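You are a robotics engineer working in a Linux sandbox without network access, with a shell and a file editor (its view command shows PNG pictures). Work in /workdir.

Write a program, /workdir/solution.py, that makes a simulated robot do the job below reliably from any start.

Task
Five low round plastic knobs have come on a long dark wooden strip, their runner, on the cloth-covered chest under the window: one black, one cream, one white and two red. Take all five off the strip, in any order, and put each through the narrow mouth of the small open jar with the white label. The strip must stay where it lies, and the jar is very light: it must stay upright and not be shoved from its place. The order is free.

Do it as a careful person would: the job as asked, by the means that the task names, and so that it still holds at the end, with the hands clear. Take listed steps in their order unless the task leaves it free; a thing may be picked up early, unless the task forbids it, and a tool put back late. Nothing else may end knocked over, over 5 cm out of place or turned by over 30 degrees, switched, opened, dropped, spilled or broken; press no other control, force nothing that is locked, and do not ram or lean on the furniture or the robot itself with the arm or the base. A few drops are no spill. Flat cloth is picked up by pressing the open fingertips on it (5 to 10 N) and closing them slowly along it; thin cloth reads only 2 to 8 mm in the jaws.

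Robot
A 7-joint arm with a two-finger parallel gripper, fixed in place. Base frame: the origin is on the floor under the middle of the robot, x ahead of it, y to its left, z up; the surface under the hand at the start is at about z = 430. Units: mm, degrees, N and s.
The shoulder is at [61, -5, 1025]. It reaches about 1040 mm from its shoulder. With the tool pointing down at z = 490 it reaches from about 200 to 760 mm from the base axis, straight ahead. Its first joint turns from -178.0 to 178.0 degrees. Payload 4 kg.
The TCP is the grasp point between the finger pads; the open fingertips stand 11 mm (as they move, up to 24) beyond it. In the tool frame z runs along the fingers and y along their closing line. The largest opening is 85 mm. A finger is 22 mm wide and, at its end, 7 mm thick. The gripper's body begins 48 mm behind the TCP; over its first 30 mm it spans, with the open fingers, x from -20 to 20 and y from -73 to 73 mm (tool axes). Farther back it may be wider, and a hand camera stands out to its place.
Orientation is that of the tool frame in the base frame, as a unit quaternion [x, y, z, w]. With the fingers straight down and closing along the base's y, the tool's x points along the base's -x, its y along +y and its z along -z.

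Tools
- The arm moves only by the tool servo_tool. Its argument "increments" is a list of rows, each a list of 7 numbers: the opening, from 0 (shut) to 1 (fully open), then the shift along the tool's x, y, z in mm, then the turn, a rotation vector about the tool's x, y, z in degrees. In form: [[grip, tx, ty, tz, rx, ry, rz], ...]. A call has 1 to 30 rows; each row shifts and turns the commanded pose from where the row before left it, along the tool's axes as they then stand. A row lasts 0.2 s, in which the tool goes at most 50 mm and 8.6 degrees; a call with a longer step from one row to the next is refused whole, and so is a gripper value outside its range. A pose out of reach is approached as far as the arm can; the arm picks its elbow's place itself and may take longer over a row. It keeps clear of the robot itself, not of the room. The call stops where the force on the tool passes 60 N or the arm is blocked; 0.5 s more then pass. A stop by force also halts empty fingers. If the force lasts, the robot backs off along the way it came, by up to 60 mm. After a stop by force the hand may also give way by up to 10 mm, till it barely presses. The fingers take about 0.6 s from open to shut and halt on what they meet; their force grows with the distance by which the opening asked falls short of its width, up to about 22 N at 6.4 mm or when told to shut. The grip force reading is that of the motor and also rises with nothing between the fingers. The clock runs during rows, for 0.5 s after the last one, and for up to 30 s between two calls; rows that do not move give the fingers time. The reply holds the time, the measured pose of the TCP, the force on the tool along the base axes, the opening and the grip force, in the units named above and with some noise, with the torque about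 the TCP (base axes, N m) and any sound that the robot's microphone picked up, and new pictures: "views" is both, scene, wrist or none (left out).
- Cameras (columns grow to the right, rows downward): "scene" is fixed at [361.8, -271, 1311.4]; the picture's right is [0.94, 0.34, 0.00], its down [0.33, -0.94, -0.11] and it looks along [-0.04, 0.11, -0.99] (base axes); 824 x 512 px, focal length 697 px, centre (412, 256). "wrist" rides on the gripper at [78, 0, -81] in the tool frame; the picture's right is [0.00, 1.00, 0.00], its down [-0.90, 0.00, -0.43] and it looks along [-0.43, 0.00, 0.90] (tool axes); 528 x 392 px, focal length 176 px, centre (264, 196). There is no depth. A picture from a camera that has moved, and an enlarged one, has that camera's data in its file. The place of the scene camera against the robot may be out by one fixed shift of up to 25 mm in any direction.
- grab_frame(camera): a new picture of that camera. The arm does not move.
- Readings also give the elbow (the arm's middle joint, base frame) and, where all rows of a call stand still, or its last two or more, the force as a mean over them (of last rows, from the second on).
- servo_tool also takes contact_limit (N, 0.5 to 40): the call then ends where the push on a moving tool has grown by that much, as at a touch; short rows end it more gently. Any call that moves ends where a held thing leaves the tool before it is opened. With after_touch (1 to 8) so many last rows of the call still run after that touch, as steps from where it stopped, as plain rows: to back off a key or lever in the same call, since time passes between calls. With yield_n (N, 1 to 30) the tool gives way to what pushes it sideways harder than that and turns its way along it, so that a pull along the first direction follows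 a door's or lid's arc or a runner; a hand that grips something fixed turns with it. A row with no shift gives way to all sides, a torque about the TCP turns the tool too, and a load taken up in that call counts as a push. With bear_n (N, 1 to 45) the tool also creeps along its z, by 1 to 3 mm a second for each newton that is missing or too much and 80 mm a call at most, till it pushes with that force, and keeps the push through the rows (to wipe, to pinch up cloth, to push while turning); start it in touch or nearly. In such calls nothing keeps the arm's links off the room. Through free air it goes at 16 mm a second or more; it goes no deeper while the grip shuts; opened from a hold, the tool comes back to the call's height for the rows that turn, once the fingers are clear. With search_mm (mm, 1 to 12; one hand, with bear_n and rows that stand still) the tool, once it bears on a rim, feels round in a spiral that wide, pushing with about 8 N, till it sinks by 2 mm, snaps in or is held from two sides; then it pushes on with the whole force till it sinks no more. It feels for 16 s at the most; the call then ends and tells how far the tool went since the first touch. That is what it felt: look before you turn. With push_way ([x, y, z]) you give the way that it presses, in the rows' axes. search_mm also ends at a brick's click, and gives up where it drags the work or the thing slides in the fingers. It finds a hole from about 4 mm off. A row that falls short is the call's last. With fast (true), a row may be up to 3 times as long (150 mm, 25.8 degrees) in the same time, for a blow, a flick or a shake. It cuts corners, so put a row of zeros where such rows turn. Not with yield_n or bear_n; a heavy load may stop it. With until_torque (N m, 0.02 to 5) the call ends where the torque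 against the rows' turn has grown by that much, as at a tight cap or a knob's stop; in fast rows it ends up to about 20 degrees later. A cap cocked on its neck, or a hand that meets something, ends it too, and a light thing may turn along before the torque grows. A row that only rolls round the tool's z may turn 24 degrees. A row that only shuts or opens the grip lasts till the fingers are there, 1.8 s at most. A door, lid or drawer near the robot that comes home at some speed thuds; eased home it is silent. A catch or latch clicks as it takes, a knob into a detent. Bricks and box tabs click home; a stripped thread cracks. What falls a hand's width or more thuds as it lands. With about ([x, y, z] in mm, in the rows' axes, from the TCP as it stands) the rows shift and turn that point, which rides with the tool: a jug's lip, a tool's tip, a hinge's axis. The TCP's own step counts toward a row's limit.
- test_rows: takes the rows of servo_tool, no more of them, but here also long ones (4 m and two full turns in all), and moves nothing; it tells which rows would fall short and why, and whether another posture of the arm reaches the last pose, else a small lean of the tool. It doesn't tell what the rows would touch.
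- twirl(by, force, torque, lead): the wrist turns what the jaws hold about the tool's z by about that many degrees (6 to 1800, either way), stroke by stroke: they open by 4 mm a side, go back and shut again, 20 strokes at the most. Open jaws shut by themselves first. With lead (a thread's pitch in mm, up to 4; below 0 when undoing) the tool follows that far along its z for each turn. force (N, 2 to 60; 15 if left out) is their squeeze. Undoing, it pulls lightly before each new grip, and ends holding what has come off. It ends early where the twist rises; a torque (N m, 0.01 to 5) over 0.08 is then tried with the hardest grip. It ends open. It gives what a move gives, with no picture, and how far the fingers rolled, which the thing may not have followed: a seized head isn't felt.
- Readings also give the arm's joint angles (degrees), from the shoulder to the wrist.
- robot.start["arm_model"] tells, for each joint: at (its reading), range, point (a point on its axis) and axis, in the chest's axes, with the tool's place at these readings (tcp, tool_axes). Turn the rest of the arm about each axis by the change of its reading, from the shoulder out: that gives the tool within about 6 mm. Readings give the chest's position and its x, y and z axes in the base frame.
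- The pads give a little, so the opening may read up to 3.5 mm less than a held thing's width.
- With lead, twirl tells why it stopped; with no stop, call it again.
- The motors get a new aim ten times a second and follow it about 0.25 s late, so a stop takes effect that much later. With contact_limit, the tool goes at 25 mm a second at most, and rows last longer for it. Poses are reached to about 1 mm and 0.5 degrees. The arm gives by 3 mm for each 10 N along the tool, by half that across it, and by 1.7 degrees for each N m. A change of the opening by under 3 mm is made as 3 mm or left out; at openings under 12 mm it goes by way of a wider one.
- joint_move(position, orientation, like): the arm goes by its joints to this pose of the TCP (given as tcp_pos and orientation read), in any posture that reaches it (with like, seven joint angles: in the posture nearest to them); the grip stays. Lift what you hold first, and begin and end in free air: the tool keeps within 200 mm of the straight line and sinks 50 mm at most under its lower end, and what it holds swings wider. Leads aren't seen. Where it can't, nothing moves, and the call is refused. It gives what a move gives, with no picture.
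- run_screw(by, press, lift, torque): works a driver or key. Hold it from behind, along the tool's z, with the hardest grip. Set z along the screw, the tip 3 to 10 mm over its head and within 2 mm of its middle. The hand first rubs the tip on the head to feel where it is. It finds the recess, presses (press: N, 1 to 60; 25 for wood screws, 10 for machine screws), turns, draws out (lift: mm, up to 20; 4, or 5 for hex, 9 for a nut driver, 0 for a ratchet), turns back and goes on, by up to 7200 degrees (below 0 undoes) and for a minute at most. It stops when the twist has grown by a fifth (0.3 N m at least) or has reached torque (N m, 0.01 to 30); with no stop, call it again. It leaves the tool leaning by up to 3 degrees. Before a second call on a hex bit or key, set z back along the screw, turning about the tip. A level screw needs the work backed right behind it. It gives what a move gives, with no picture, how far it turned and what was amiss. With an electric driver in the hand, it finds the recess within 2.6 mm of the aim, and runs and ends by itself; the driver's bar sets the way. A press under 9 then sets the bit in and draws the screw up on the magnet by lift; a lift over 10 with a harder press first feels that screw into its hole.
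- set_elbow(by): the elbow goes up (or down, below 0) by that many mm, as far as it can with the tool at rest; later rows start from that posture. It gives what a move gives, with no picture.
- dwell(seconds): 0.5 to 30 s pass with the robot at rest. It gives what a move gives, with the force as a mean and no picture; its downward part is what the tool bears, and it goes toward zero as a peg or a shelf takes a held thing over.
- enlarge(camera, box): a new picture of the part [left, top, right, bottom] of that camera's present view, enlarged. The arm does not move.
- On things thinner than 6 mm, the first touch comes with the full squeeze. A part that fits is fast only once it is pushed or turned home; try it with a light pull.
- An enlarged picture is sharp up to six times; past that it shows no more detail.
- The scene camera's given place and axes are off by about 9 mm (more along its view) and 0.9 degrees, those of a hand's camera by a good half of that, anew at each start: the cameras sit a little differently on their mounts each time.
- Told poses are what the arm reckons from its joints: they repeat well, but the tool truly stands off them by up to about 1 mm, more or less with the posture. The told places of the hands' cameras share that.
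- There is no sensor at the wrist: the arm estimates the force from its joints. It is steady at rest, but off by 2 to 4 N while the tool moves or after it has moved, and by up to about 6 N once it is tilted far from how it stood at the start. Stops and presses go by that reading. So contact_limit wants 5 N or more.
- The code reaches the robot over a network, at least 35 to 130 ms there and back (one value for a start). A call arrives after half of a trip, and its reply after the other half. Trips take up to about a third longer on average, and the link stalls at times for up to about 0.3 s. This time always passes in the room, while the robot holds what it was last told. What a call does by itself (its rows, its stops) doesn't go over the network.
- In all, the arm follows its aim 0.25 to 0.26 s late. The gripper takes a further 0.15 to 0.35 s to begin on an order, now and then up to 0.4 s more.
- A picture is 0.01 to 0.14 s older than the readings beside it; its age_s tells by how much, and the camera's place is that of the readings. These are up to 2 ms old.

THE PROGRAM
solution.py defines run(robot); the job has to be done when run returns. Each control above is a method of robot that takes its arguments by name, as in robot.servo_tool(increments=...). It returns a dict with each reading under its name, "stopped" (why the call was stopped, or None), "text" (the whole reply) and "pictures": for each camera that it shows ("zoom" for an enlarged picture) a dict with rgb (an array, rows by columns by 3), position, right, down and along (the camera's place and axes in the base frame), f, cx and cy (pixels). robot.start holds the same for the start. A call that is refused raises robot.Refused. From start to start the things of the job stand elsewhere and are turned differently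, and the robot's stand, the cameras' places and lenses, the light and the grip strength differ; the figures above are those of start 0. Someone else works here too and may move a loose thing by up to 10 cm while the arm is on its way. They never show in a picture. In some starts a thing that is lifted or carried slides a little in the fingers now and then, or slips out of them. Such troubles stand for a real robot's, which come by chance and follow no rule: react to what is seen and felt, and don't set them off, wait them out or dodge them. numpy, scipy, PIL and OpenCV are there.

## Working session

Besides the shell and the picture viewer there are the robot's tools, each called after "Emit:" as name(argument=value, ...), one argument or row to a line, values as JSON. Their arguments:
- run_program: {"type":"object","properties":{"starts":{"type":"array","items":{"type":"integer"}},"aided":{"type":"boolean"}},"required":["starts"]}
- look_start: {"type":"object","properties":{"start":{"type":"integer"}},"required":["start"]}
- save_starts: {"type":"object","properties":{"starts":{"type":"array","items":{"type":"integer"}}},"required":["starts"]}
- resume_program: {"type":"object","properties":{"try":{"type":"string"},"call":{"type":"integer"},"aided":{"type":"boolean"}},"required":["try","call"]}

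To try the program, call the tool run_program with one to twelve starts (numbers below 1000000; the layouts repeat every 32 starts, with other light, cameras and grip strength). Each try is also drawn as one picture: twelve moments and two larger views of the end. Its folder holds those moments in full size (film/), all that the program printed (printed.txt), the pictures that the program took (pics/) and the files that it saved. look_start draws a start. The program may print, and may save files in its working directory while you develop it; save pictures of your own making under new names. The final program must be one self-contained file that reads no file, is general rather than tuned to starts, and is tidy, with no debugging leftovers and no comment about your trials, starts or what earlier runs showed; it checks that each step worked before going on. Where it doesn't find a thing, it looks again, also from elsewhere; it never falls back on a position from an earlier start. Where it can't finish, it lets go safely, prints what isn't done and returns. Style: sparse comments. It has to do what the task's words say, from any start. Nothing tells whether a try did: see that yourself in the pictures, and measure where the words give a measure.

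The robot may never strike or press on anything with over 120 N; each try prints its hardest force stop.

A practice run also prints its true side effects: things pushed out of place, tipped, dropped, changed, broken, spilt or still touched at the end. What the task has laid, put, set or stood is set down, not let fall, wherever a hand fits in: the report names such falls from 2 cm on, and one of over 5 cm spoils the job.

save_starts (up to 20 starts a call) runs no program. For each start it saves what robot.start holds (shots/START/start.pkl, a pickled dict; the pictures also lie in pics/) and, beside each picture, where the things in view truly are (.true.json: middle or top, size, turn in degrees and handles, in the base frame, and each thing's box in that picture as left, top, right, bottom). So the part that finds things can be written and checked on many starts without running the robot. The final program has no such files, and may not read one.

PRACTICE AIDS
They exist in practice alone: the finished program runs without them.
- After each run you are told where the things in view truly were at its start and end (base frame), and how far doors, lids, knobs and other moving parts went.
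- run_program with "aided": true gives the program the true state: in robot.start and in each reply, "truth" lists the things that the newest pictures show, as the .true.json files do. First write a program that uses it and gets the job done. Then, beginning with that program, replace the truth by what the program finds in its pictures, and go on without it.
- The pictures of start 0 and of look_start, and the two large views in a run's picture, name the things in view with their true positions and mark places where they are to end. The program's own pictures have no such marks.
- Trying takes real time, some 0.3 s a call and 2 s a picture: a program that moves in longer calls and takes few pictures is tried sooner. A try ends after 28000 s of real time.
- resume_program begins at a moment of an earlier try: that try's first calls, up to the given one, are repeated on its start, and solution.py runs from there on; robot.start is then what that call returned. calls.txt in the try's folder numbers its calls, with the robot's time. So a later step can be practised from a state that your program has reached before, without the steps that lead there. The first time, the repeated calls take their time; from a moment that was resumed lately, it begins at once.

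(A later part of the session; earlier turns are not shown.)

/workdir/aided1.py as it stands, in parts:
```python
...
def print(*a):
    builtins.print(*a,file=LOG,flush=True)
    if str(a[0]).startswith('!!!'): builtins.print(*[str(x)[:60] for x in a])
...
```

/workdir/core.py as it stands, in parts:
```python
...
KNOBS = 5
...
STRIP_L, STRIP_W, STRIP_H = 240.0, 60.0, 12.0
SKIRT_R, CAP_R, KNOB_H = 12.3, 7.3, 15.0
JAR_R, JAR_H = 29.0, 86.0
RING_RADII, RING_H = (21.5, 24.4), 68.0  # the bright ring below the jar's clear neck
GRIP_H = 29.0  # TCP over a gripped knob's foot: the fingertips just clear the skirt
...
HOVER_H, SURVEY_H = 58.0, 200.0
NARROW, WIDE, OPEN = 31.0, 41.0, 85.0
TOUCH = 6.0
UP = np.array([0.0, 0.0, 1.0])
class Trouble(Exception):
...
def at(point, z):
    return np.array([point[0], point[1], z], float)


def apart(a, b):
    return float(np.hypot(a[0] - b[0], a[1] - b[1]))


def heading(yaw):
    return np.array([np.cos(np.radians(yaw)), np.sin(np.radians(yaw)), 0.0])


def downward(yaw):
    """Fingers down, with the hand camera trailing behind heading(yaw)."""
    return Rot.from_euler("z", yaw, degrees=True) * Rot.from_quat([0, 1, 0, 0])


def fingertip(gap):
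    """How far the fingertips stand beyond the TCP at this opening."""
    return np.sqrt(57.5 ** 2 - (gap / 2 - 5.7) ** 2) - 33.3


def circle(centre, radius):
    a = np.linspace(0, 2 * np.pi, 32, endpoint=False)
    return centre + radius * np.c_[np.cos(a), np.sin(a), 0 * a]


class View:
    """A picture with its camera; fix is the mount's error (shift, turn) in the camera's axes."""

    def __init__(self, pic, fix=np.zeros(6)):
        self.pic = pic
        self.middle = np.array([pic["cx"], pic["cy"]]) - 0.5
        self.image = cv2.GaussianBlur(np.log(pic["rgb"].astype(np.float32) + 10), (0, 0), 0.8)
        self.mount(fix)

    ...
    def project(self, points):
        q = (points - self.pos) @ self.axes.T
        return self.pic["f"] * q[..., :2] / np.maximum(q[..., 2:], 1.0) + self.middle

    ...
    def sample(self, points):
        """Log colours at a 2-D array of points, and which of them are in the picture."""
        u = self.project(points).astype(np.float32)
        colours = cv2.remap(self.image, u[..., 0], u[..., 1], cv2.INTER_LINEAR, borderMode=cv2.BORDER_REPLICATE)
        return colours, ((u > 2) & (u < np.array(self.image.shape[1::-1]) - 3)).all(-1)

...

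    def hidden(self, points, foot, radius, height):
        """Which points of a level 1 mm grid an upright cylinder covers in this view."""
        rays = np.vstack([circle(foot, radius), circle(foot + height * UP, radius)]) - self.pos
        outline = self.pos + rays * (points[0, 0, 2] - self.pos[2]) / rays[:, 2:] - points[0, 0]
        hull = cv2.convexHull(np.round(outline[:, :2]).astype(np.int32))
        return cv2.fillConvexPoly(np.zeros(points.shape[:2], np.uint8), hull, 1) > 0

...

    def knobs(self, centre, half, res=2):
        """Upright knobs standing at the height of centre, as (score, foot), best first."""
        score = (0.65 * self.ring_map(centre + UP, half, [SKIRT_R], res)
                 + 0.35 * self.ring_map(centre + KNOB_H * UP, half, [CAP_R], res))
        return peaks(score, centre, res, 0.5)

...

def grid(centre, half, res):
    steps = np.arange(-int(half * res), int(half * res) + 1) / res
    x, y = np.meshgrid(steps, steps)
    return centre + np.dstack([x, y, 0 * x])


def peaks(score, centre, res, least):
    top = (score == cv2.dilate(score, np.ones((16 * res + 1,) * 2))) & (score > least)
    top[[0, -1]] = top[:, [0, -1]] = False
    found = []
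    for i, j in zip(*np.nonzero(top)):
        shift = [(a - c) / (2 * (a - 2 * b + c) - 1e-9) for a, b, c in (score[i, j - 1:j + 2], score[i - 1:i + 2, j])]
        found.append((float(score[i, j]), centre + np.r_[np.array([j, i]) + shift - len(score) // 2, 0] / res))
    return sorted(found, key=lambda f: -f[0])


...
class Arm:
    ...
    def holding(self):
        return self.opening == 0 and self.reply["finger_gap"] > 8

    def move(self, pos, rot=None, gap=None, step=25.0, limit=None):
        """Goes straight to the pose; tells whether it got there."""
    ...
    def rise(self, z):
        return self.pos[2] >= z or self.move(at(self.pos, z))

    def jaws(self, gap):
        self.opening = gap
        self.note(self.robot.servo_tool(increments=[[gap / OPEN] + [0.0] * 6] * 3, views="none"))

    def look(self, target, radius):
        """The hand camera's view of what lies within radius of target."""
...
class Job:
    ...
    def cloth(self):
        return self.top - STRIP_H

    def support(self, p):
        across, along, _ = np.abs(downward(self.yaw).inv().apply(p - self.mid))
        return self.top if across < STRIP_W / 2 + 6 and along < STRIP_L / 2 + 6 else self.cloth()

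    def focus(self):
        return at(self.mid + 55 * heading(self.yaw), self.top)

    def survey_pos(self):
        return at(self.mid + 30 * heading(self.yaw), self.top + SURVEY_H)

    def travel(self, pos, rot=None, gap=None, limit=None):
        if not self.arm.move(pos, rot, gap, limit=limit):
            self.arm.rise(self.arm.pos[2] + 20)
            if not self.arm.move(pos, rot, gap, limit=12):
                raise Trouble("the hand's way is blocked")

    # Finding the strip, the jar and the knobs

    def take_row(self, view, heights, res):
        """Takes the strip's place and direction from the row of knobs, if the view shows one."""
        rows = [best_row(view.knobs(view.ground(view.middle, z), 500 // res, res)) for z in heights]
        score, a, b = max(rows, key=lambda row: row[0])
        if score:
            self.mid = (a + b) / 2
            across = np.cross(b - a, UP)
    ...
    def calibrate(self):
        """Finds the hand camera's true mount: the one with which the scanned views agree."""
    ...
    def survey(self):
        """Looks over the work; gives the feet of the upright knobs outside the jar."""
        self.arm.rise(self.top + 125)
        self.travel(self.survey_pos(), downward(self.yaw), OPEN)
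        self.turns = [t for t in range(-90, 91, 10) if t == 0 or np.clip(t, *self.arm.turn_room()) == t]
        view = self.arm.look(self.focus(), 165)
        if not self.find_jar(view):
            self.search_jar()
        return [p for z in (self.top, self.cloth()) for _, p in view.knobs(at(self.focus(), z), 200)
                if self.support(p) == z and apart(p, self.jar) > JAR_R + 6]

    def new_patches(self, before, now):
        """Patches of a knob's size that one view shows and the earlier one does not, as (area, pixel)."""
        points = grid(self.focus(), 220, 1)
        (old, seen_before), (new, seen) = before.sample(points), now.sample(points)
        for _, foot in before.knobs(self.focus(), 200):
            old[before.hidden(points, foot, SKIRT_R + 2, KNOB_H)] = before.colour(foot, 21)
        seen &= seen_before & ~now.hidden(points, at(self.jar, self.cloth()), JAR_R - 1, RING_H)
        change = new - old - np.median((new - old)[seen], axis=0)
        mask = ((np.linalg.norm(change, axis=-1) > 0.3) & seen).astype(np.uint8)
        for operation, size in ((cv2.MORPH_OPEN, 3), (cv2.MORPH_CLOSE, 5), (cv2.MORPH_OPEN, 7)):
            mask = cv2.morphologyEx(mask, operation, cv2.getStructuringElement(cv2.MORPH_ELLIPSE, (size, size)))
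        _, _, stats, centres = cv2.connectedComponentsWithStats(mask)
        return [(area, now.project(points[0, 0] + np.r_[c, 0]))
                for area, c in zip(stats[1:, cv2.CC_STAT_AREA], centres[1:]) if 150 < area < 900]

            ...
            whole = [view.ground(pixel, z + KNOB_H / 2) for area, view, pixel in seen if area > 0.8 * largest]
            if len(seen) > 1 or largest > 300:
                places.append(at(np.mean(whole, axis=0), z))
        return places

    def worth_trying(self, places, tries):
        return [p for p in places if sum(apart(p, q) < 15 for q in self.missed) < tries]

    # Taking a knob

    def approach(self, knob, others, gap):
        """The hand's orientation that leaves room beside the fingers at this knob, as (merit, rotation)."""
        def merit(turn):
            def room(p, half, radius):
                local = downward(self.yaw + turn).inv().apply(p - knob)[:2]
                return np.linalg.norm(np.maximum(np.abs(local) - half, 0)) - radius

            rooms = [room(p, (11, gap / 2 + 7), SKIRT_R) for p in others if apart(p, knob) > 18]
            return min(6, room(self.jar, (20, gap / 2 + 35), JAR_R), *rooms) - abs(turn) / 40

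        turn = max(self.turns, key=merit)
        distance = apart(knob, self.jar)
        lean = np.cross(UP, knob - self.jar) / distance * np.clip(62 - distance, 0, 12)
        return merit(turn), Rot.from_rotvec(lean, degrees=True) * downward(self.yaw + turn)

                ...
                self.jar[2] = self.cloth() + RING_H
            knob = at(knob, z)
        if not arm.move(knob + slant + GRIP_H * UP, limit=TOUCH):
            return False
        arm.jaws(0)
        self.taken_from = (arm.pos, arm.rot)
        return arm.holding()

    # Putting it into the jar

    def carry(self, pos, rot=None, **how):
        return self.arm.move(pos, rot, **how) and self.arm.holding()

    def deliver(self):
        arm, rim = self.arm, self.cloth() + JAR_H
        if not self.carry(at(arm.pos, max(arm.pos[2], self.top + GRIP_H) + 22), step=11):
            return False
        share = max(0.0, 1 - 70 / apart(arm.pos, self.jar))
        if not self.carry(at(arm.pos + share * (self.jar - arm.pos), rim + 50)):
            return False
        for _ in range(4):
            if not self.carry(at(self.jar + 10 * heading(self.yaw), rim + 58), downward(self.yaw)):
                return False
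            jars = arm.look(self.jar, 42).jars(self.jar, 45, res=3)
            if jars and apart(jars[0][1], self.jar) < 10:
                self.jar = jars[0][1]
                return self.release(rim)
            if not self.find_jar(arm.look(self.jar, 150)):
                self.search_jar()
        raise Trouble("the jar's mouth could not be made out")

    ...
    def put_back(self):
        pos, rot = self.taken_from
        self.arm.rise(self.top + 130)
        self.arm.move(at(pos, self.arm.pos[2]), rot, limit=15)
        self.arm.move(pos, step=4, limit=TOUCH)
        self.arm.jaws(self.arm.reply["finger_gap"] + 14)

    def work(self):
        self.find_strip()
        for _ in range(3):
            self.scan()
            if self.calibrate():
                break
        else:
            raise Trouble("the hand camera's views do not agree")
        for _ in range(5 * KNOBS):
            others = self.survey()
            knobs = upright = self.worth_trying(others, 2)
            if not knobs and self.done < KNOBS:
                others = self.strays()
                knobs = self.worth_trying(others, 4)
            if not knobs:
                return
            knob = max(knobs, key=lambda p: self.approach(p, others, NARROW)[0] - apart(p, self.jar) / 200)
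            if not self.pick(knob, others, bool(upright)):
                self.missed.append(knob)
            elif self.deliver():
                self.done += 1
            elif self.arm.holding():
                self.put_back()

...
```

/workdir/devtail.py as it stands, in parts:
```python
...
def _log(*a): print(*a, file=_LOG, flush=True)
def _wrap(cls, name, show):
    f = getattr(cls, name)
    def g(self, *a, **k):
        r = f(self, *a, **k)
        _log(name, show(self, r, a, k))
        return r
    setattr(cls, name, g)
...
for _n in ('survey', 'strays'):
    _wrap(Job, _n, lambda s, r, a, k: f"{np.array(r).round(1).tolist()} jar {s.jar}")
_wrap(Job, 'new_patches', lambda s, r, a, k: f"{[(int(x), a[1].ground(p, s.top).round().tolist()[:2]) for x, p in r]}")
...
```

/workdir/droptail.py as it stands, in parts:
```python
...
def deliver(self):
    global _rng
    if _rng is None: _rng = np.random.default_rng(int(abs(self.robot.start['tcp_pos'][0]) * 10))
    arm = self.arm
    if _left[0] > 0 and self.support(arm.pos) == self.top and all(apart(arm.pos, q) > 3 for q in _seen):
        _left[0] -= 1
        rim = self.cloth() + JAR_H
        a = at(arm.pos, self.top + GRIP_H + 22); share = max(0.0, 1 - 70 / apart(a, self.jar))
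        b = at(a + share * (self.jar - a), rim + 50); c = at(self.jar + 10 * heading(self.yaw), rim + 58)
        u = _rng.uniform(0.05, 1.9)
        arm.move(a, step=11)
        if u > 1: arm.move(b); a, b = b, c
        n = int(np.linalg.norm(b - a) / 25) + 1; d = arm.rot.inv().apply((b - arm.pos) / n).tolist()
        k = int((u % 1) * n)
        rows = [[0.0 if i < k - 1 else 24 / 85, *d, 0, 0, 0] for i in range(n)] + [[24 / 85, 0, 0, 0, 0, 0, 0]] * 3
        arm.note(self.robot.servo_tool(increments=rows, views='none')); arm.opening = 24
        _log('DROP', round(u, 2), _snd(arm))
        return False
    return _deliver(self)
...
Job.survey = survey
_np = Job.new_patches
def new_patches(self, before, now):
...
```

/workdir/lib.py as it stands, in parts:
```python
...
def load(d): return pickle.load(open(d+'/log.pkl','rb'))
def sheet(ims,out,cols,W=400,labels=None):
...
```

View /workdir/v/a.png

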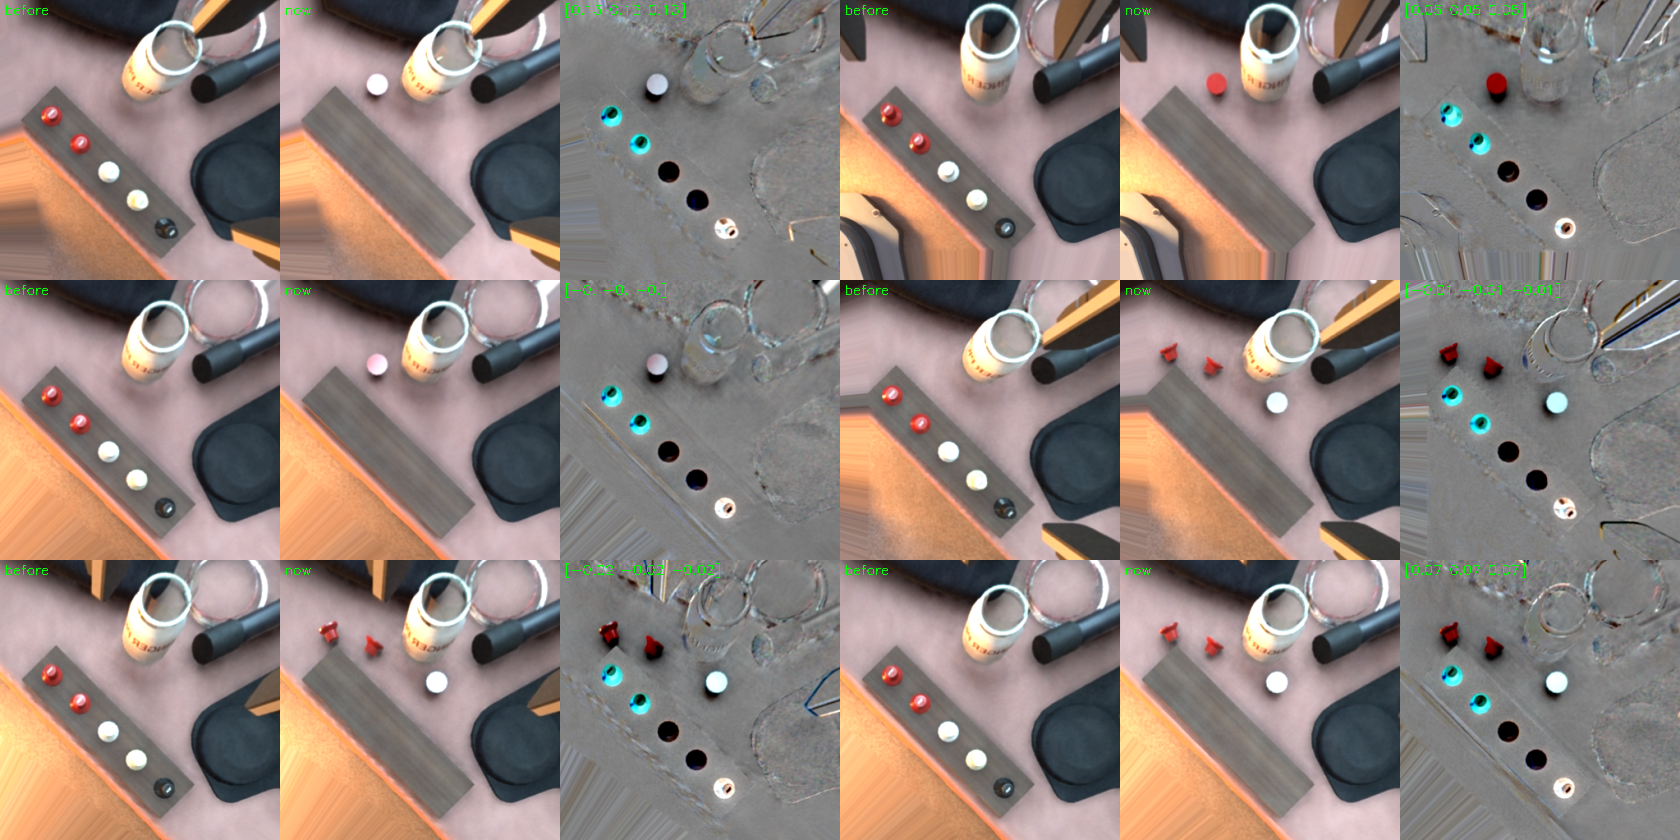

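```bash
cd /workdir; python - <<'E'
s=open('core.py').read()
def rep(a,b,n=1):
    global s
    assert s.count(a)>=1,a
    s=s.replace(a,b,n)
rep('''JAR_R, JAR_H =''','''KNOB_PROFILE = ((0.0, SKIRT_R), (1.2, SKIRT_R), (5.0, 8.2), (KNOB_H, CAP_R))  # (height, radius)
JAR_R, JAR_H =''')
a=s.index('    def hidden(self'); b=s.index('    def knobs(self')
s=s[:a]+'''    def edges(self, centre, half, res):
        """Edge directions on a level grid, as doubled angles so that their contrast's sign drops out."""
        steps = np.arange(-int(half * res), int(half * res) + 1) / res
        x, y = np.meshgrid(steps, steps)
        image, seen = self.sample(centre + np.dstack([x, y, 0 * x]))
        squares = (gradient(image, res) ** 2)
        return squares.sum(-1) * seen / (np.abs(squares).sum(-1) + 0.005)

    def ring_map(self, centre, half, radii, res):
        n = int((max(radii) + 3) * res)
        y, x = np.mgrid[-n:n + 1, -n:n + 1]
        weight = sum(np.exp(-0.5 * ((np.hypot(x, y) - r * res) / max(0.5 * res, 0.7)) ** 2) for r in radii)
        return match(self.edges(centre, half, res), weight * np.exp(2j * np.arctan2(y, x)))

    def lying_knobs(self, centre, half, res=2):
        """Knobs in any resting posture at the height of centre, as (score, place, axis), best first."""
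        level, reach = centre + KNOB_H / 2 * UP, 22
        edges = self.edges(level, half + reach, res)
        scores = []
        for _, rims in POSTURES:
            rays = centre + rims - self.pos
            cast = (self.pos + rays * (level[2] - self.pos[2]) / rays[..., 2:] - level)[..., :2]
            cast = np.round((cast + reach) * res * 16).astype(np.int32)
            shape = np.zeros((2 * reach * res + 1,) * 2, np.uint8)
            for i in range(len(cast) - 1):
                cv2.fillConvexPoly(shape, cv2.convexHull(np.vstack(cast[i:i + 2])), 1, shift=4)
            outline = gradient(shape.astype(np.float32), res) ** 2
            scores.append(match(edges, outline)[reach * res:-reach * res, reach * res:-reach * res])
        scores = np.array(scores)
        found = []
        for score, p in peaks(scores.max(0), centre, res, 0.45):
            j, i = np.round((p - centre)[:2] * res).astype(int) + scores.shape[1] // 2
            found.append((score, p, POSTURES[scores[:, i, j].argmax()][0]))
        return found

'''+s[b:]
a=s.index('def grid('); b=s.index('def peaks(')
s=s[:a]+s[b:]
rep('''class View:''','''def posture(tilt, yaw):
    """A resting knob's axis, and its rims about the point under its middle."""
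    turn = Rot.from_euler("yz", [tilt, yaw], degrees=True)
    rims = np.array([turn.apply(circle((h - KNOB_H / 2) * UP, r)) for h, r in KNOB_PROFILE])
    return turn.apply(UP), rims - rims[..., 2].min() * UP


POSTURES = [posture(0, 0), posture(180, 0)] + [posture(110, yaw) for yaw in range(0, 360, 12)]


def gradient(image, res):
    image = cv2.GaussianBlur(image, (0, 0), max(0.5 * res, 0.7))
    return (cv2.Sobel(image, -1, 1, 0) + 1j * cv2.Sobel(image, -1, 0, 1)) * res / 8


def match(edges, outline):
    """For each grid point: the share of the outline, laid there, that the edges follow."""
    outline = outline / np.abs(outline).sum()
    return sum(cv2.filter2D(part(edges).astype(np.float32), -1, part(outline), borderType=cv2.BORDER_CONSTANT)
               for part in (np.real, np.imag))


class View:''')
open('core.py','w').write(s)
E
cat > t5.py <<'E'
from core import *; from lib import *; import time
np.set_printoptions(precision=1,suppress=True)
for d,idx,tr in(('runs/012_start106',[0,1,2],[(422,-299)]),('runs/012_start109',[0,1,2,6,7,8],[(528,-289),(400,-351),(451,-333),(486,-372)])):
    P=pickle.load(open(d+'/patches.pkl','rb'))
    for i in idx:
        b,n,fix,mid,yaw,top,jar=P[i]; b=View(b,fix); n=View(n,fix); t0=time.time(); o=[]
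        c=mid+55*heading(yaw)
        for dx in range(-150,151,60):
            for dy in range(-150,151,60):
                for sc,p,ax in n.lying_knobs(at(c+[dx,dy,0],top-12),32):
                    r=n.lying_knobs(p,6); old=b.lying_knobs(p,6)
                    if r: o.append((round(r[0][0],2),round(old[0][0],2) if old else 0,r[0][1][:2].round(1).tolist(),int(np.degrees(np.arccos(r[0][2][2]))),'T' if min(apart(r[0][1],t) for t in tr)<6 else ''))
        o.sort(reverse=True); print(d[-3:],i,round(time.time()-t0,1),o[:6])
E
python t5.py
```

```text
106 0 9.3 [(0.92, 0, [420.8, -299.3], 180, 'T'), (0.59, 0.59, [553.0, -298.4], 110, ''), (0.58, 0.58, [553.1, -298.5], 110, ''), (0.49, 0.46, [613.9, -330.6], 109, ''), (0.49, 0, [588.6, -322.1], 110, ''), (0.48, 0.48, [482.1, -351.6], 110, '')]
106 1 10.4 [(0.82, 0, [420.8, -298.9], 180, 'T'), (0.62, 0.65, [489.9, -381.0], 110, ''), (0.56, 0.56, [508.4, -364.7], 110, ''), (0.56, 0.55, [623.7, -406.0], 110, ''), (0.55, 0.53, [613.8, -358.1], 110, ''), (0.52, 0.53, [641.6, -372.0], 110, '')]
106 2 8.1 [(0.86, 0, [421.0, -299.3], 180, 'T'), (0.6, 0.57, [606.6, -329.6], 109, ''), (0.53, 0.53, [490.7, -359.6], 110, ''), (0.48, 0.46, [582.7, -123.2], 110, ''), (0.48, 0, [486.9, -352.0], 180, ''), (0.45, 0, [619.4, -127.5], 110, '')]
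109 0 10.1 [(0.93, 0, [529.8, -290.0], 180, 'T'), (0.73, 0, [451.6, -333.9], 110, 'T'), (0.72, 0, [451.7, -334.0], 110, 'T'), (0.6, 0, [401.1, -351.8], 109, 'T'), (0.55, 0.54, [668.0, -425.0], 110, ''), (0.53, 0.54, [589.2, -334.0], 110, '')]
109 1 9.2 [(0.93, 0, [529.8, -290.1], 180, 'T'), (0.71, 0, [451.6, -334.1], 110, 'T'), (0.6, 0.6, [532.0, -408.8], 110, ''), (0.58, 0, [400.6, -351.9], 109, 'T'), (0.56, 0.58, [646.3, -367.5], 109, ''), (0.49, 0.51, [617.9, -159.0], 110, '')]
109 2 8.4 [(0.95, 0, [529.8, -290.0], 180, 'T'), (0.73, 0, [451.9, -333.9], 110, 'T'), (0.72, 0, [452.0, -333.9], 110, 'T'), (0.72, 0, [451.9, -333.9], 110, 'T'), (0.64, 0, [401.2, -351.7], 109, 'T'), (0.58, 0.53, [527.0, -393.0], 110, '')]
109 6 8.6 [(0.93, 0, [530.3, -289.6], 180, 'T'), (0.69, 0, [487.8, -372.1], 110, 'T'), (0.54, 0.54, [591.7, -328.6], 110, ''), (0.54, 0.53, [674.7, -421.2], 110, ''), (0.52, 0.52, [621.5, -156.3], 110, ''), (0.5, 0.5, [659.3, -414.1], 110, '')]
109 7 8.8 [(0.93, 0, [529.6, -290.0], 180, 'T'), (0.6, 0.6, [532.1, -409.0], 110, ''), (0.59, 0, [487.0, -372.5], 110, 'T'), (0.56, 0.58, [646.5, -367.6], 109, ''), (0.52, 0.51, [583.9, -334.2], 180, ''), (0.51, 0, [527.3, -398.0], 110, '')]
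109 8 7.5 [(0.96, 0, [529.6, -290.3], 180, 'T'), (0.62, 0, [487.1, -372.8], 110, 'T'), (0.57, 0.53, [526.6, -393.3], 110, ''), (0.55, 0.55, [643.0, -364.4], 109, ''), (0.48, 0.49, [616.9, -160.0], 110, ''), (0.47, 0.48, [602.8, -348.6], 109, '')]
```

```bash
cd /workdir; cat > t6.py <<'E'
import core; from core import *; from lib import *
from scipy.optimize import minimize
P=pickle.load(open('runs/012_start109/patches.pkl','rb'))
cases=[];ims=[]
for i,t in((0,(451.6,-334)),(1,(451.6,-334)),(2,(451.6,-334)),(0,(401,-351.8)),(1,(401,-351.8)),(2,(401,-351.8)),(6,(487,-372.5)),(7,(487,-372.5)),(8,(487,-372.5))):
    b,n,fix,mid,yaw,top,jar=P[i]; v=View(n,fix); sc,p,ax=v.lying_knobs(at(t,top-12),5)[0]
    cases.append((v,p,np.degrees(np.arctan2(ax[1],ax[0]))))
def cost(x,show=False):
    core.KNOB_PROFILE=((0,12.3),(x[0],12.3),(x[1],x[2]),(15,x[3])); o=[]
    for v,p,y in cases:
        core.POSTURES=[posture(110,y+d) for d in(-8,-4,0,4,8)]
        r=v.lying_knobs(p,3); o.append(r[0][0] if r else .4)
        if show:
            u=v.project(r[0][1]+posture(110,np.degrees(np.arctan2(r[0][2][1],r[0][2][0])))[1].reshape(-1,3)); c=np.round(u.mean(0)).astype(int)
            im=cv2.resize(v.pic['rgb'][c[1]-24:c[1]+24,c[0]-24:c[0]+24],None,fx=7,fy=7,interpolation=cv2.INTER_CUBIC); im=np.clip(im*1.5,0,255).astype(np.uint8)
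            for q in (u-c+24.5)*7: cv2.circle(im,tuple(q.astype(int)),1,(0,255,0),-1)
            ims.append(im)
    if show: print(np.round(o,2))
    return -np.mean(o)
print(cost([1.2,5,8.2,7.3]))
r=minimize(cost,[1.2,5,8.2,7.3],method='Nelder-Mead',options=dict(maxfev=90,initial_simplex=np.array([1.2,5,8.2,7.3])+np.vstack([np.zeros(4),np.diag([1,1.5,.8,.8])]))); print(r.x,r.fun); cost(r.x,True)
sheet(ims,'v/a.png',5,300)
E
python t6.py
```

```text
-0.7081938452190824
[1.55724731 5.9202272  7.82859472 6.19442264] -0.7465241418944465
[0.83 0.78 0.78 0.77 0.67 0.74 0.78 0.66 0.7 ]
```

View /workdir/v/a.png

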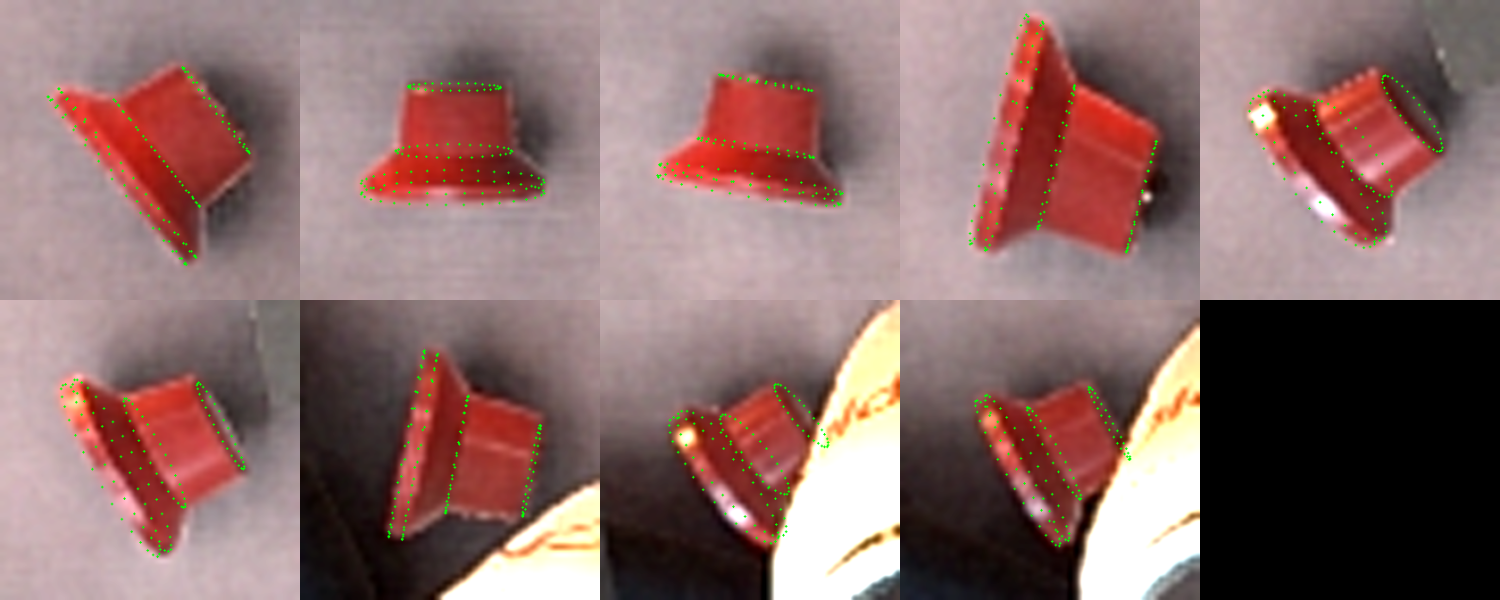

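```bash
cd /workdir; python - <<'E'
s=open('core.py').read()
def rep(a,b,n=1):
    global s
    assert s.count(a)>=1,a
    s=s.replace(a,b,n)
rep('12.3, 7.3, 15.0','12.3, 6.9, 15.0')
rep('(1.2, SKIRT_R), (5.0, 8.2)','(1.5, SKIRT_R), (5.8, 7.8)')
rep('31.0, 41.0, 85.0','31.0, 37.0, 85.0')
a=s.index('    def travel(self'); b=s.index('    # Finding the strip')
s=s[:a]+'''    def travel(self, pos, rot=None, gap=None, limit=None):
        if not any(self.arm.move(pos, rot, gap, limit=guard) for guard in (limit, 10)):
            raise Trouble("the hand's way is blocked")

'''+s[b:]
rep('''    def support(self, p):
        across, along, _ = np.abs(downward(self.yaw).inv().apply(p - self.mid))
        return self.top if across < STRIP_W / 2 + 6 and along < STRIP_L / 2 + 6 else self.cloth()
''','''    def local(self, p):
        """How far a place lies from the strip's middle: across it (away from the robot) and along it."""
        return Rot.from_euler("z", -self.yaw, degrees=True).apply(p - self.mid)[..., :2]

    def support(self, p):
        on_strip = (np.abs(self.local(p)) < [STRIP_W / 2 + 5, STRIP_L / 2 + 5]).all()
        return self.top if on_strip else self.cloth()

    def in_work_area(self, p, margin=0):
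        """The hand keeps to the ground that the strip and the jar span."""
        (across, along), (jar_across, _) = self.local(p), self.local(self.jar)
        return -75 - margin < across < max(jar_across, 0) + 35 + margin and abs(along) < 170 + margin
''')
a=s.index('        return [p for z in (self.top, self.cloth())'); b=s.index('    # Taking a knob')
s=s[:a]+'''        return [(p, UP) for z in (self.top, self.cloth()) for _, p in view.knobs(at(self.focus(), z), 200)
                if self.support(p) == z and self.in_work_area(p) and apart(p, self.jar) > JAR_R + 5]

    def strays(self):
        """Repeats the scan; gives (place, axis) of knobs in any posture where the first scan showed none."""
        tiles = [at(self.focus() + [x, y, 0], self.cloth()) for x in range(-240, 241, 60) for y in range(-240, 241, 60)]
        found = []
        for pos, rot, before in self.scanned:
            self.arm.move(pos, rot, OPEN)
            view = self.arm.look(self.focus(), 165)
            rough = [p for tile in tiles if self.in_work_area(tile, 40) for _, p, _ in view.lying_knobs(tile, 32, res=1)]
            for p in rough:
                if self.in_work_area(p) and apart(p, self.jar) > JAR_R + 5:
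                    for score, q, axis in view.lying_knobs(at(p, self.support(p)), 10)[:1]:
                        earlier = [s for s, _, a in before.lying_knobs(q, 3) if self.support(q) < self.top]
                        if score > max(0.55, 0.15 + max(earlier, default=0)):
                            found.append((score, q, axis))
        knobs = []
        for _, p, axis in sorted(found, key=lambda f: -f[0]):
            if all(apart(p, q) > 14 for q, _ in knobs):
                knobs.append((p, axis))
        return knobs

    def misses(self, p):
        return sum(apart(p, q) < 15 for q in self.missed)

'''+s[b:]
rep('"""Looks over the work; gives the feet of the upright knobs outside the jar."""','"""Looks over the work; gives (place, axis) of the upright knobs outside the jar."""')
a=s.index('    def approach(self'); b=s.index('    # Putting it into')
s=s[:a]+'''    def approach(self, knob, axis, others, gap):
        """The hand's orientation that leaves most room beside the fingers at this knob, as (merit, rotation)."""
        obstacles = [(p, SKIRT_R) for p, _ in others if apart(p, knob) > 14]
        if self.support(knob) < self.top:
            corner = Rot.from_euler("z", self.yaw, degrees=True).apply(np.diag([STRIP_W, STRIP_L, 0]) / 2)
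            obstacles += [(self.mid + u * corner[0] + v * corner[1], 1)
                          for u in np.linspace(-1, 1, 9) for v in np.linspace(-1, 1, 33) if 1 in (abs(u), abs(v))]
        places, radii = np.reshape([p for p, _ in obstacles], (-1, 3)), np.array([r for _, r in obstacles])

        def merit(turn):
            to_tool = downward(self.yaw + turn).inv().as_matrix()

            def room(points, half):
                return np.linalg.norm(np.maximum(np.abs((points - knob) @ to_tool.T)[..., :2] - half, 0), axis=-1)

            least = min(6, room(self.jar, (20, gap / 2 + 35)) - JAR_R, *(room(places, (11, gap / 2 + 7)) - radii))
            askew = abs(np.prod((to_tool @ axis)[:2]))
            return least - 4 * askew - abs(turn) / 40

        turn = max(self.turns, key=merit)
        distance = apart(knob, self.jar)
        lean = np.cross(UP, knob - self.jar) / distance * np.clip(60 - distance, 0, 12)
        return merit(turn), Rot.from_rotvec(lean, degrees=True) * downward(self.yaw + turn)

    def feel(self, place):
        """Lowers the open fingers round a knob until they touch; gives the height of what it lies on."""
        tip = fingertip(WIDE)
        above, below = (16, 14) if self.felt else (25, 40)
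        if not self.arm.move(place + (tip + above) * UP, gap=WIDE, limit=TOUCH):
            return None
        if self.arm.move(place + (tip - below) * UP, step=1.2, limit=TOUCH):
            return None
        z = self.arm.pos[2] - tip
        self.arm.move(self.arm.pos + 8 * UP)
        return None if self.felt and z > place[2] + 8 else z

    def hover(self, knob, rot, gap):
        """Brings the hand over a knob, touching nothing; gives the place that it is to sink to."""
        place = knob - 20 * at(rot.apply(UP), 0)
        guard = None if self.support(knob) == self.top else 8
        if apart(self.arm.pos, place) > 15 or (self.arm.rot.inv() * rot).magnitude() > 0.3:
            self.arm.rise(self.top + 120)
            if not self.arm.move(at(place, self.top + 120), rot, gap, limit=guard):
                return None
        return place if self.arm.move(place + HOVER_H * UP, rot, gap, limit=8) else None

    def pick(self, knob, axis, others):
        arm = self.arm
        if self.hover(knob, self.approach(knob, axis, others, NARROW)[1], NARROW) is None:
            return False
        view = arm.look(knob + 5 * UP, 45)
        seen = [(score, p, UP) for score, p in view.knobs(knob, 30) if apart(p, knob) < 12 and score > 0.55]
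        seen = seen or view.lying_knobs(knob, 12)
        if not seen:
            return False
        _, knob, axis = seen[0]
        standing = axis[2] > 0.9 and self.support(knob) == self.top
        gap = NARROW if standing and self.felt else WIDE
        place = self.hover(knob, self.approach(knob, axis, others, gap)[1], gap)
        if place is not None and gap == WIDE:
            z = self.feel(place)
            if z is not None and standing:
                self.top, self.felt = z, True
                self.calibrate()
                self.jar[2] = self.cloth() + RING_H
            place = None if z is None else at(place, z)
        if place is None or not arm.move(place + GRIP_H * UP, limit=TOUCH):
            return False
        arm.jaws(0)
        self.taken_from = (arm.pos, arm.rot)
        return arm.holding()

'''+s[b:]
rep('at(self.jar + 10 * heading(self.yaw), rim + 58)','at(self.jar + 3 * heading(self.yaw), rim + 62)')
a=s.index('            others = self.survey()'); b=s.index('                self.missed.append')
s=s[:a]+'''            others = self.survey()
            knobs = [k for k in others if self.misses(k[0]) < 2]
            if not knobs and (others or self.done < KNOBS):
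                others = self.strays()
                knobs = [k for k in others if self.misses(k[0]) < 3]
            if not knobs:
                return
            knob, axis = max(knobs, key=lambda k: self.approach(*k, others, NARROW)[0] - apart(k[0], self.jar) / 200)
            if not self.pick(knob, axis, others):
'''+s[b:]
rep('''        self.arm.rise(self.top + 130)


def run''','''        self.arm.rise(self.top + 130)
        if self.scanned:
            self.arm.move(self.survey_pos(), downward(self.yaw), limit=12)


def run''')
open('core.py','w').write(s)
d=open('devtail.py').read()
d=d.replace('''f"{np.array(r).round(1).tolist()} jar {s.jar}"''','''f"{[(p.round(1).tolist(), int(np.degrees(np.arccos(x[2])))) for p, x in r]} jar {s.jar}"''')
d='\n'.join(l for l in d.split('\n') if 'new_patches' not in l)
d+='''
_wrap(View, 'jars', lambda s, r, a, k: f"{a[1]} {[(round(x, 2), p) for x, p in r[:2]]}")
_k = View.knobs
def _knobs(self, c, half, res=2):
    r = _k(self, c, half, res)
    if half == 30: _log('close', [(round(x, 2), p) for x, p in r])
    return r
View.knobs = _knobs
_l = View.lying_knobs
def _lying(self, c, half, res=2):
    r = _l(self, c, half, res)
    if half == 12: _log('closelying', [(round(x, 2), p, q) for x, p, q in r])
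    return r
View.lying_knobs = _lying
'''
open('devtail.py','w').write(d)
d=open('droptail.py').read(); d=d[:d.index('_np = Job.new')]
d=d.replace("at(self.jar + 10 * heading(self.yaw), rim + 58)","at(self.jar + 3 * heading(self.yaw), rim + 62)").replace("_rng.uniform(0.05, 1.9)","_rng.uniform(0.3, 1.7)")
open('droptail.py','w').write(d)
E
cat core.py devtail.py droptail.py > solution.py; python -c "import solution"; rm -f log.txt
cat > dl.sh <<'E'
grep -v "^move.*True\|^jaws\|^calib\|^jars\|^move.*force on the tool changed" $1/log.txt | sed 's/\.0\b//g; s/ jar \[.*//; s/array//g' | cut -c1-220 | awk '/^TRUTH/{t=$0; next} /^strays|^DROP/{if(t)print t; t=""} {print} END{print t}' | grep -v "^deliver True\|^pick True\|^survey"
E
```

```text
(no output)
```

Emit:
run_program(
  starts=[106,109],
  aided=true,
)

```text
start 106: the program ran to its end; ended at 336 s after 188 calls; force stops 0; side effects: none; picture: runs/013_start106/film.png
truly, at the start (base frame, mm): spare knob middle [503.0, -126.0, 449.0], turned -45.0 degrees; small jar middle [481.0, -308.0, 473.0], turned -134.0 degrees; spare knob middle [469.0, -160.0, 449.0], turned -45.0 degrees; spare knob middle [435.0, -194.0, 449.0], turned -45.0 degrees; spare knob middle [401.0, -228.0, 449.0], turned -45.0 degrees; spare knob middle [367.0, -262.0, 449.0], turned -45.0 degrees; green amp power switch middle [748.0, 274.0, 543.0], turned to 12.0 degrees (shut -12.0, open 12.0); manuscript book middle [715.0, -204.0, 743.0], turned -116.0 degrees; hygrometer middle [760.0, 37.0, 496.0], turned -127.0 degrees; green amp notch knob middle [769.0, 350.0, 542.0], turned to 0.0 degrees (shut 0.0, open 300.0); music stand middle [763.0, -227.0, 692.0], turned -116.0 degrees
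truly, at the end (base frame, mm): spare knob middle [485.0, -323.0, 443.0], turned -28.0 degrees; small jar middle [481.0, -308.0, 473.0], turned -134.0 degrees; spare knob middle [496.0, -309.0, 443.0], turned 38.0 degrees; spare knob middle [525.0, -252.0, 437.0], turned -122.0 degrees; spare knob middle [476.0, -297.0, 441.0], turned -22.0 degrees; spare knob middle [470.0, -312.0, 448.0], turned 48.0 degrees; dry fingerboard middle [435.0, -194.0, 436.0], turned -135.0 degrees; effects board down footswitch middle [473.0, -456.0, 510.0], slid to -0.0 (shut 0.0, open 3.0); manuscript book middle [715.0, -204.0, 743.0], turned -116.0 degrees; music stand middle [764.0, -228.0, 692.0], turned -116.0 degrees; mouse mat middle [676.0, -174.0, 440.0], turned -118.0 degrees; coiled string middle [582.0, -378.0, 433.0], turned -135.0 degrees; effects board up footswitch middle [388.0, -500.0, 510.0], slid to -0.0 (shut 0.0, open 3.0); small jar lid middle [567.0, -454.0, 439.0], turned -133.0 degrees; computer mouse middle [726.0, -200.0, 452.0], turned -100.0 degrees; laptop space bar middle [285.0, -504.0, 743.0], slid to -0.0 (shut 0.0, open 2.0)
truly, parts that move: green amp power switch turns from -12 (shut) to 12 (open) degrees: 12 at the start, 12 to 12 on the way, 12 at the end; green amp notch knob turns from 0 (shut) to 300 (open) degrees: 0 at the start, 0 to 0 on the way, 0 at the end; laptop space bar slides from 0 (shut) to 2 (open) mm: -0 at the start, -0 to -0 on the way, -0 at the end; laptop record key slides from 0 (shut) to 2 (open) mm: -0 at the start, -0 to -0 on the way, -0 at the end; effects board down footswitch slides from 0 (shut) to 3 (open) mm: -0 at the start, -0 to -0 on the way, -0 at the end; effects board up footswitch slides from 0 (shut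) to 3 (open) mm: -0 at the start, -0 to -0 on the way, -0 at the end; effects board rhythm footswitch slides from 0 (shut) to 3 (open) mm: -0 at the start, -0 to -0 on the way, -0 at the end; effects board drive knob turns from 0 (shut) to 300 (open) degrees: 150 at the start, 150 to 150 on the way, 150 at the end
Not done: 1 of the 5 knobs did not get into the jar as far as could be seen.

start 109: the program ran to its end; ended at 452 s after 239 calls; force stops 0; side effects: none; picture: runs/013_start109/film.png
truly, at the start (base frame, mm): spare knob middle [538.0, -162.0, 449.0], turned -45.0 degrees; small jar middle [517.0, -343.0, 473.0], turned -134.0 degrees; spare knob middle [504.0, -196.0, 449.0], turned -45.0 degrees; spare knob middle [470.0, -230.0, 449.0], turned -45.0 degrees; spare knob middle [436.0, -264.0, 449.0], turned -45.0 degrees; spare knob middle [402.0, -298.0, 449.0], turned -45.0 degrees; laptop space bar middle [320.0, -539.0, 743.0], slid to -0.0 (shut 0.0, open 2.0); laptop middle [300.0, -584.0, 743.0], turned -153.0 degrees; effects board up footswitch middle [424.0, -535.0, 510.0], slid to -0.0 (shut 0.0, open 3.0); effects board down footswitch middle [508.0, -492.0, 510.0], slid to -0.0 (shut 0.0, open 3.0); effects cable middle [529.0, -615.0, 567.0]; effects board depth knob middle [460.0, -634.0, 520.0], turned to 150.0 degrees (shut 0.0, open 300.0); laptop stand middle [313.0, -650.0, 602.0], turned -153.0 degrees; effects board rate knob middle [489.0, -623.0, 521.0], turned to 150.0 degrees (shut 0.0, open 300.0); effects board level knob middle [520.0, -608.0, 521.0], turned to 150.0 degrees (shut 0.0, open 300.0); effects board tone knob middle [545.0, -590.0, 520.0], turned to 150.0 degrees (shut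 0.0, open 300.0)
truly, at the end (base frame, mm): small jar middle [517.0, -345.0, 473.0], turned -135.0 degrees; spare knob middle [517.0, -346.0, 455.0], turned 47.0 degrees; spare knob middle [413.0, -369.0, 437.0], turned 38.0 degrees; dry fingerboard middle [470.0, -230.0, 436.0], turned -135.0 degrees; effects board down footswitch middle [508.0, -492.0, 510.0], slid to -0.0 (shut 0.0, open 3.0); manuscript book middle [750.0, -239.0, 743.0], turned -116.0 degrees; music stand middle [799.0, -263.0, 692.0], turned -116.0 degrees; mouse mat middle [711.0, -209.0, 440.0], turned -118.0 degrees; coiled string middle [618.0, -413.0, 433.0], turned -135.0 degrees; effects board up footswitch middle [424.0, -535.0, 510.0], slid to -0.0 (shut 0.0, open 3.0); small jar lid middle [602.0, -489.0, 439.0], turned -133.0 degrees; computer mouse middle [762.0, -235.0, 452.0], turned -100.0 degrees; laptop space bar middle [319.0, -539.0, 743.0], slid to -0.0 (shut 0.0, open 2.0); effects board drive knob middle [574.0, -580.0, 521.0], turned to 150.0 degrees (shut 0.0, open 300.0); effects board tone knob middle [545.0, -590.0, 520.0], turned to 150.0 degrees (shut 0.0, open 300.0); effects cable middle [529.0, -615.0, 567.0]
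truly, parts that move: laptop space bar slides from 0 (shut) to 2 (open) mm: -0 at the start, -0 to -0 on the way, -0 at the end; effects board up footswitch slides from 0 (shut) to 3 (open) mm: -0 at the start, -0 to -0 on the way, -0 at the end; effects board down footswitch slides from 0 (shut) to 3 (open) mm: -0 at the start, -0 to -0 on the way, -0 at the end; effects board depth knob turns from 0 (shut) to 300 (open) degrees: 150 at the start, 150 to 150 on the way, 150 at the end; effects board rate knob turns from 0 (shut) to 300 (open) degrees: 150 at the start, 150 to 150 on the way, 150 at the end; effects board level knob turns from 0 (shut) to 300 (open) degrees: 150 at the start, 150 to 150 on the way, 150 at the end; effects board tone knob turns from 0 (shut) to 300 (open) degrees: 150 at the start, 150 to 150 on the way, 150 at the end; effects board drive knob turns from 0 (shut) to 300 (open) degrees: 150 at the start, 150 to 150 on the way, 150 at the end
Not done: 1 of the 5 knobs did not get into the jar as far as could be seen.
```

```bash
cd /workdir; for s in 106 109; do echo == $s; bash dl.sh runs/013_start$s | tail -45; done
```

```text
== 106
find_strip None () jar None top 442 yaw -45.3
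close [(0.73, ([ 400.7, -227.9,  442. ]))]
feel 442.0427970729898 (([ 400.7, -227.9,  442. ]),)
TRUTH survey [([503, -126, 449], 0), ([481, -308, 473], 0), ([469, -160, 449], 0), ([435, -194, 449], 0), ([401, -228, 449], 0), ([367, -262, 449], 0)]
DROP 0.32 
close [(0.69, ([ 419.2, -298.7,  430. ]))]
feel 429.8427970729898 (([ 419.2, -298.7,  430. ]),)
close [(0.77, ([ 435. , -194.1,  442. ]))]
TRUTH survey [([503, -126, 449], 0), ([481, -308, 473], 0), ([469, -160, 449], 0), ([435, -194, 449], 0), ([483, -308, 441], 0), ([367, -262, 449], 0)]
DROP 0.32 
close []
closelying []
pick False (([ 472.7, -233.7,  430. ]),)
close [(0.72, ([ 366.9, -261.9,  442. ]))]
TRUTH survey [([503, -126, 449], 0), ([481, -308, 473], 0), ([469, -160, 449], 0), ([525, -252, 437], 0), ([483, -308, 441], 0), ([367, -262, 449], 0)]
DROP 1.27 
close [(0.76, ([ 468.7, -160.3,  442. ]))]
TRUTH survey [([503, -126, 449], 0), ([481, -308, 473], 0), ([469, -160, 449], 0), ([525, -252, 437], 0), ([483, -308, 441], 0), ([418, -301, 439], 110)]
DROP 1.61 
close [(0.69, ([ 511.3, -187.2,  430. ]))]
feel 429.9427970729898 (([ 511.3, -187.2,  430. ]),)
close [(0.69, ([ 502.7, -126.3,  442. ]))]
pick False (([ 525.4, -252.6,  430. ]),)
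pick False (([ 525.5, -252.4,  430. ]),)
TRUTH survey [([483, -323, 443], 110), ([481, -308, 473], 0), ([496, -309, 443], 110), ([525, -252, 437], 0), ([475, -297, 441], 0), ([418, -301, 439], 110)]
strays [([525.3, -253.2, 430], 0), ([416.9, -300.3, 430], 110)]
close []
closelying [(0.8, ([ 416.9, -300.5,  430. ]), ([ 0.3,  0.9, -0.3]))]
feel 430.0427970729898 (([ 416.9, -300.5,  430. ]),)
TRUTH survey [([485, -323, 443], 110), ([481, -308, 473], 0), ([496, -309, 443], 110), ([525, -252, 437], 0), ([476, -297, 441], 0), ([470, -312, 448], 61)]
strays [([525.2, -253.1, 430], 0)]
pick False (([ 525.2, -253.1,  430. ]),)
TRUTH survey [([485, -323, 443], 110), ([481, -308, 473], 0), ([496, -309, 443], 110), ([525, -252, 437], 0), ([476, -297, 441], 0), ([470, -312, 448], 61)]
strays [([525.1, -253.1, 430], 0)]

== 109
TRUTH survey [([538, -162, 449], 0), ([517, -343, 473], 0), ([504, -196, 449], 0), ([470, -230, 449], 0), ([413, -369, 437], 0), ([402, -298, 449], 0)]
DROP 1 
close [(0.75, ([ 403.4, -298.2,  441.7]))]
TRUTH survey [([538, -162, 449], 0), ([517, -343, 473], 0), ([504, -196, 449], 0), ([543, -286, 437], 0), ([413, -369, 437], 0), ([402, -298, 449], 0)]
DROP 1.22 ['heard: thud']
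close [(0.79, ([ 505. , -196.1,  441.7]))]
TRUTH survey [([538, -162, 449], 0), ([517, -343, 473], 0), ([504, -196, 449], 0), ([543, -286, 437], 0), ([413, -369, 437], 0), ([434, -327, 439], 110)]
DROP 0.72 
close [(0.75, ([ 538.5, -161.9,  441.7]))]
close []
closelying []
pick False (([ 545.9, -286.9,  429.7]),)
close []
closelying [(0.48, ([ 544.5, -286.1,  429.7]), ([0., 0., 1.]))]
feel None (([ 544.5, -286.1,  429.7]),)
pick False (([ 546.1, -287. ,  429.7]),)
TRUTH survey [([508, -352, 441], 0), ([517, -343, 473], 0), ([527, -281, 440], 142), ([545, -286, 437], 0), ([413, -369, 437], 0), ([434, -327, 439], 110)]
strays [([435.4, -327.9, 429.7], 110), ([414.7, -369.7, 429.7], 0), ([533.3, -282.3, 429.7], 0), ([546.8, -286.9, 429.7], 0)]
pick False (([ 414.7, -369.7,  429.7]),)
TRUTH survey [([508, -352, 441], 0), ([517, -343, 473], 0), ([527, -281, 440], 142), ([545, -286, 437], 0), ([413, -369, 437], 0), ([434, -327, 439], 110)]
strays [([435.7, -327.9, 429.7], 110), ([414.7, -369.9, 429.7], 0), ([533.3, -283.3, 429.7], 0)]
close []
closelying [(0.66, ([ 527.6, -281.2,  429.7]), ([-0.5, -0.8, -0.3])), (0.47, ([ 542.2, -292.7,  429.7]), ([ 0.6, -0.7, -0.3]))]
feel None (([ 527.6, -281.2,  429.7]),)
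pick False (([ 533.3, -283.3,  429.7]),)
close []
closelying [(0.83, ([ 524.9, -286.3,  429.7]), ([ 0.,  0., -1.]))]
feel None (([ 525. , -285.6,  429.7]),)
pick False (([ 529.9, -291.1,  429.7]),)
TRUTH survey [([508, -352, 441], 0), ([517, -343, 473], 0), ([524, -286, 438], 180), ([546, -287, 437], 0), ([413, -369, 437], 0), ([434, -327, 439], 110)]
strays [([525.1, -286.8, 429.7], 180), ([435.6, -327.8, 429.7], 110), ([414.5, -369.5, 429.7], 0)]
close []
closelying [(0.71, ([ 434.6, -327.6,  429.7]), ([ 0.9, -0.4, -0.3]))]
feel 429.9427970729898 (([ 434.6, -327.6,  429.7]),)
TRUTH survey [([511, -355, 441], 0), ([517, -343, 473], 0), ([524, -286, 438], 180), ([546, -287, 437], 0), ([413, -369, 437], 0), ([525, -333, 441], 0)]
strays [([525, -286.8, 429.7], 180), ([414.5, -369.9, 429.7], 0), ([547.8, -287.3, 429.7], 0)]
close [(0.53, ([ 546.6, -286.8,  429.7]))]
closelying [(0.52, ([ 546.6, -286.7,  429.7]), ([0., 0., 1.]))]
feel 429.7427970729898 (([ 546.6, -286.7,  429.7]),)
close []
closelying [(0.8, ([ 523.6, -293. ,  429.7]), ([ 0.,  0., -1.]))]
feel 432.8427970729898 (([ 523.9, -289.9,  429.7]),)
TRUTH survey [([513, -357, 441], 0), ([517, -345, 473], 0), ([517, -346, 455], 122), ([507, -334, 443], 110), ([413, -369, 437], 0), ([526, -335, 442], 0)]
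strays [([414.5, -369.9, 429.7], 0)]
```

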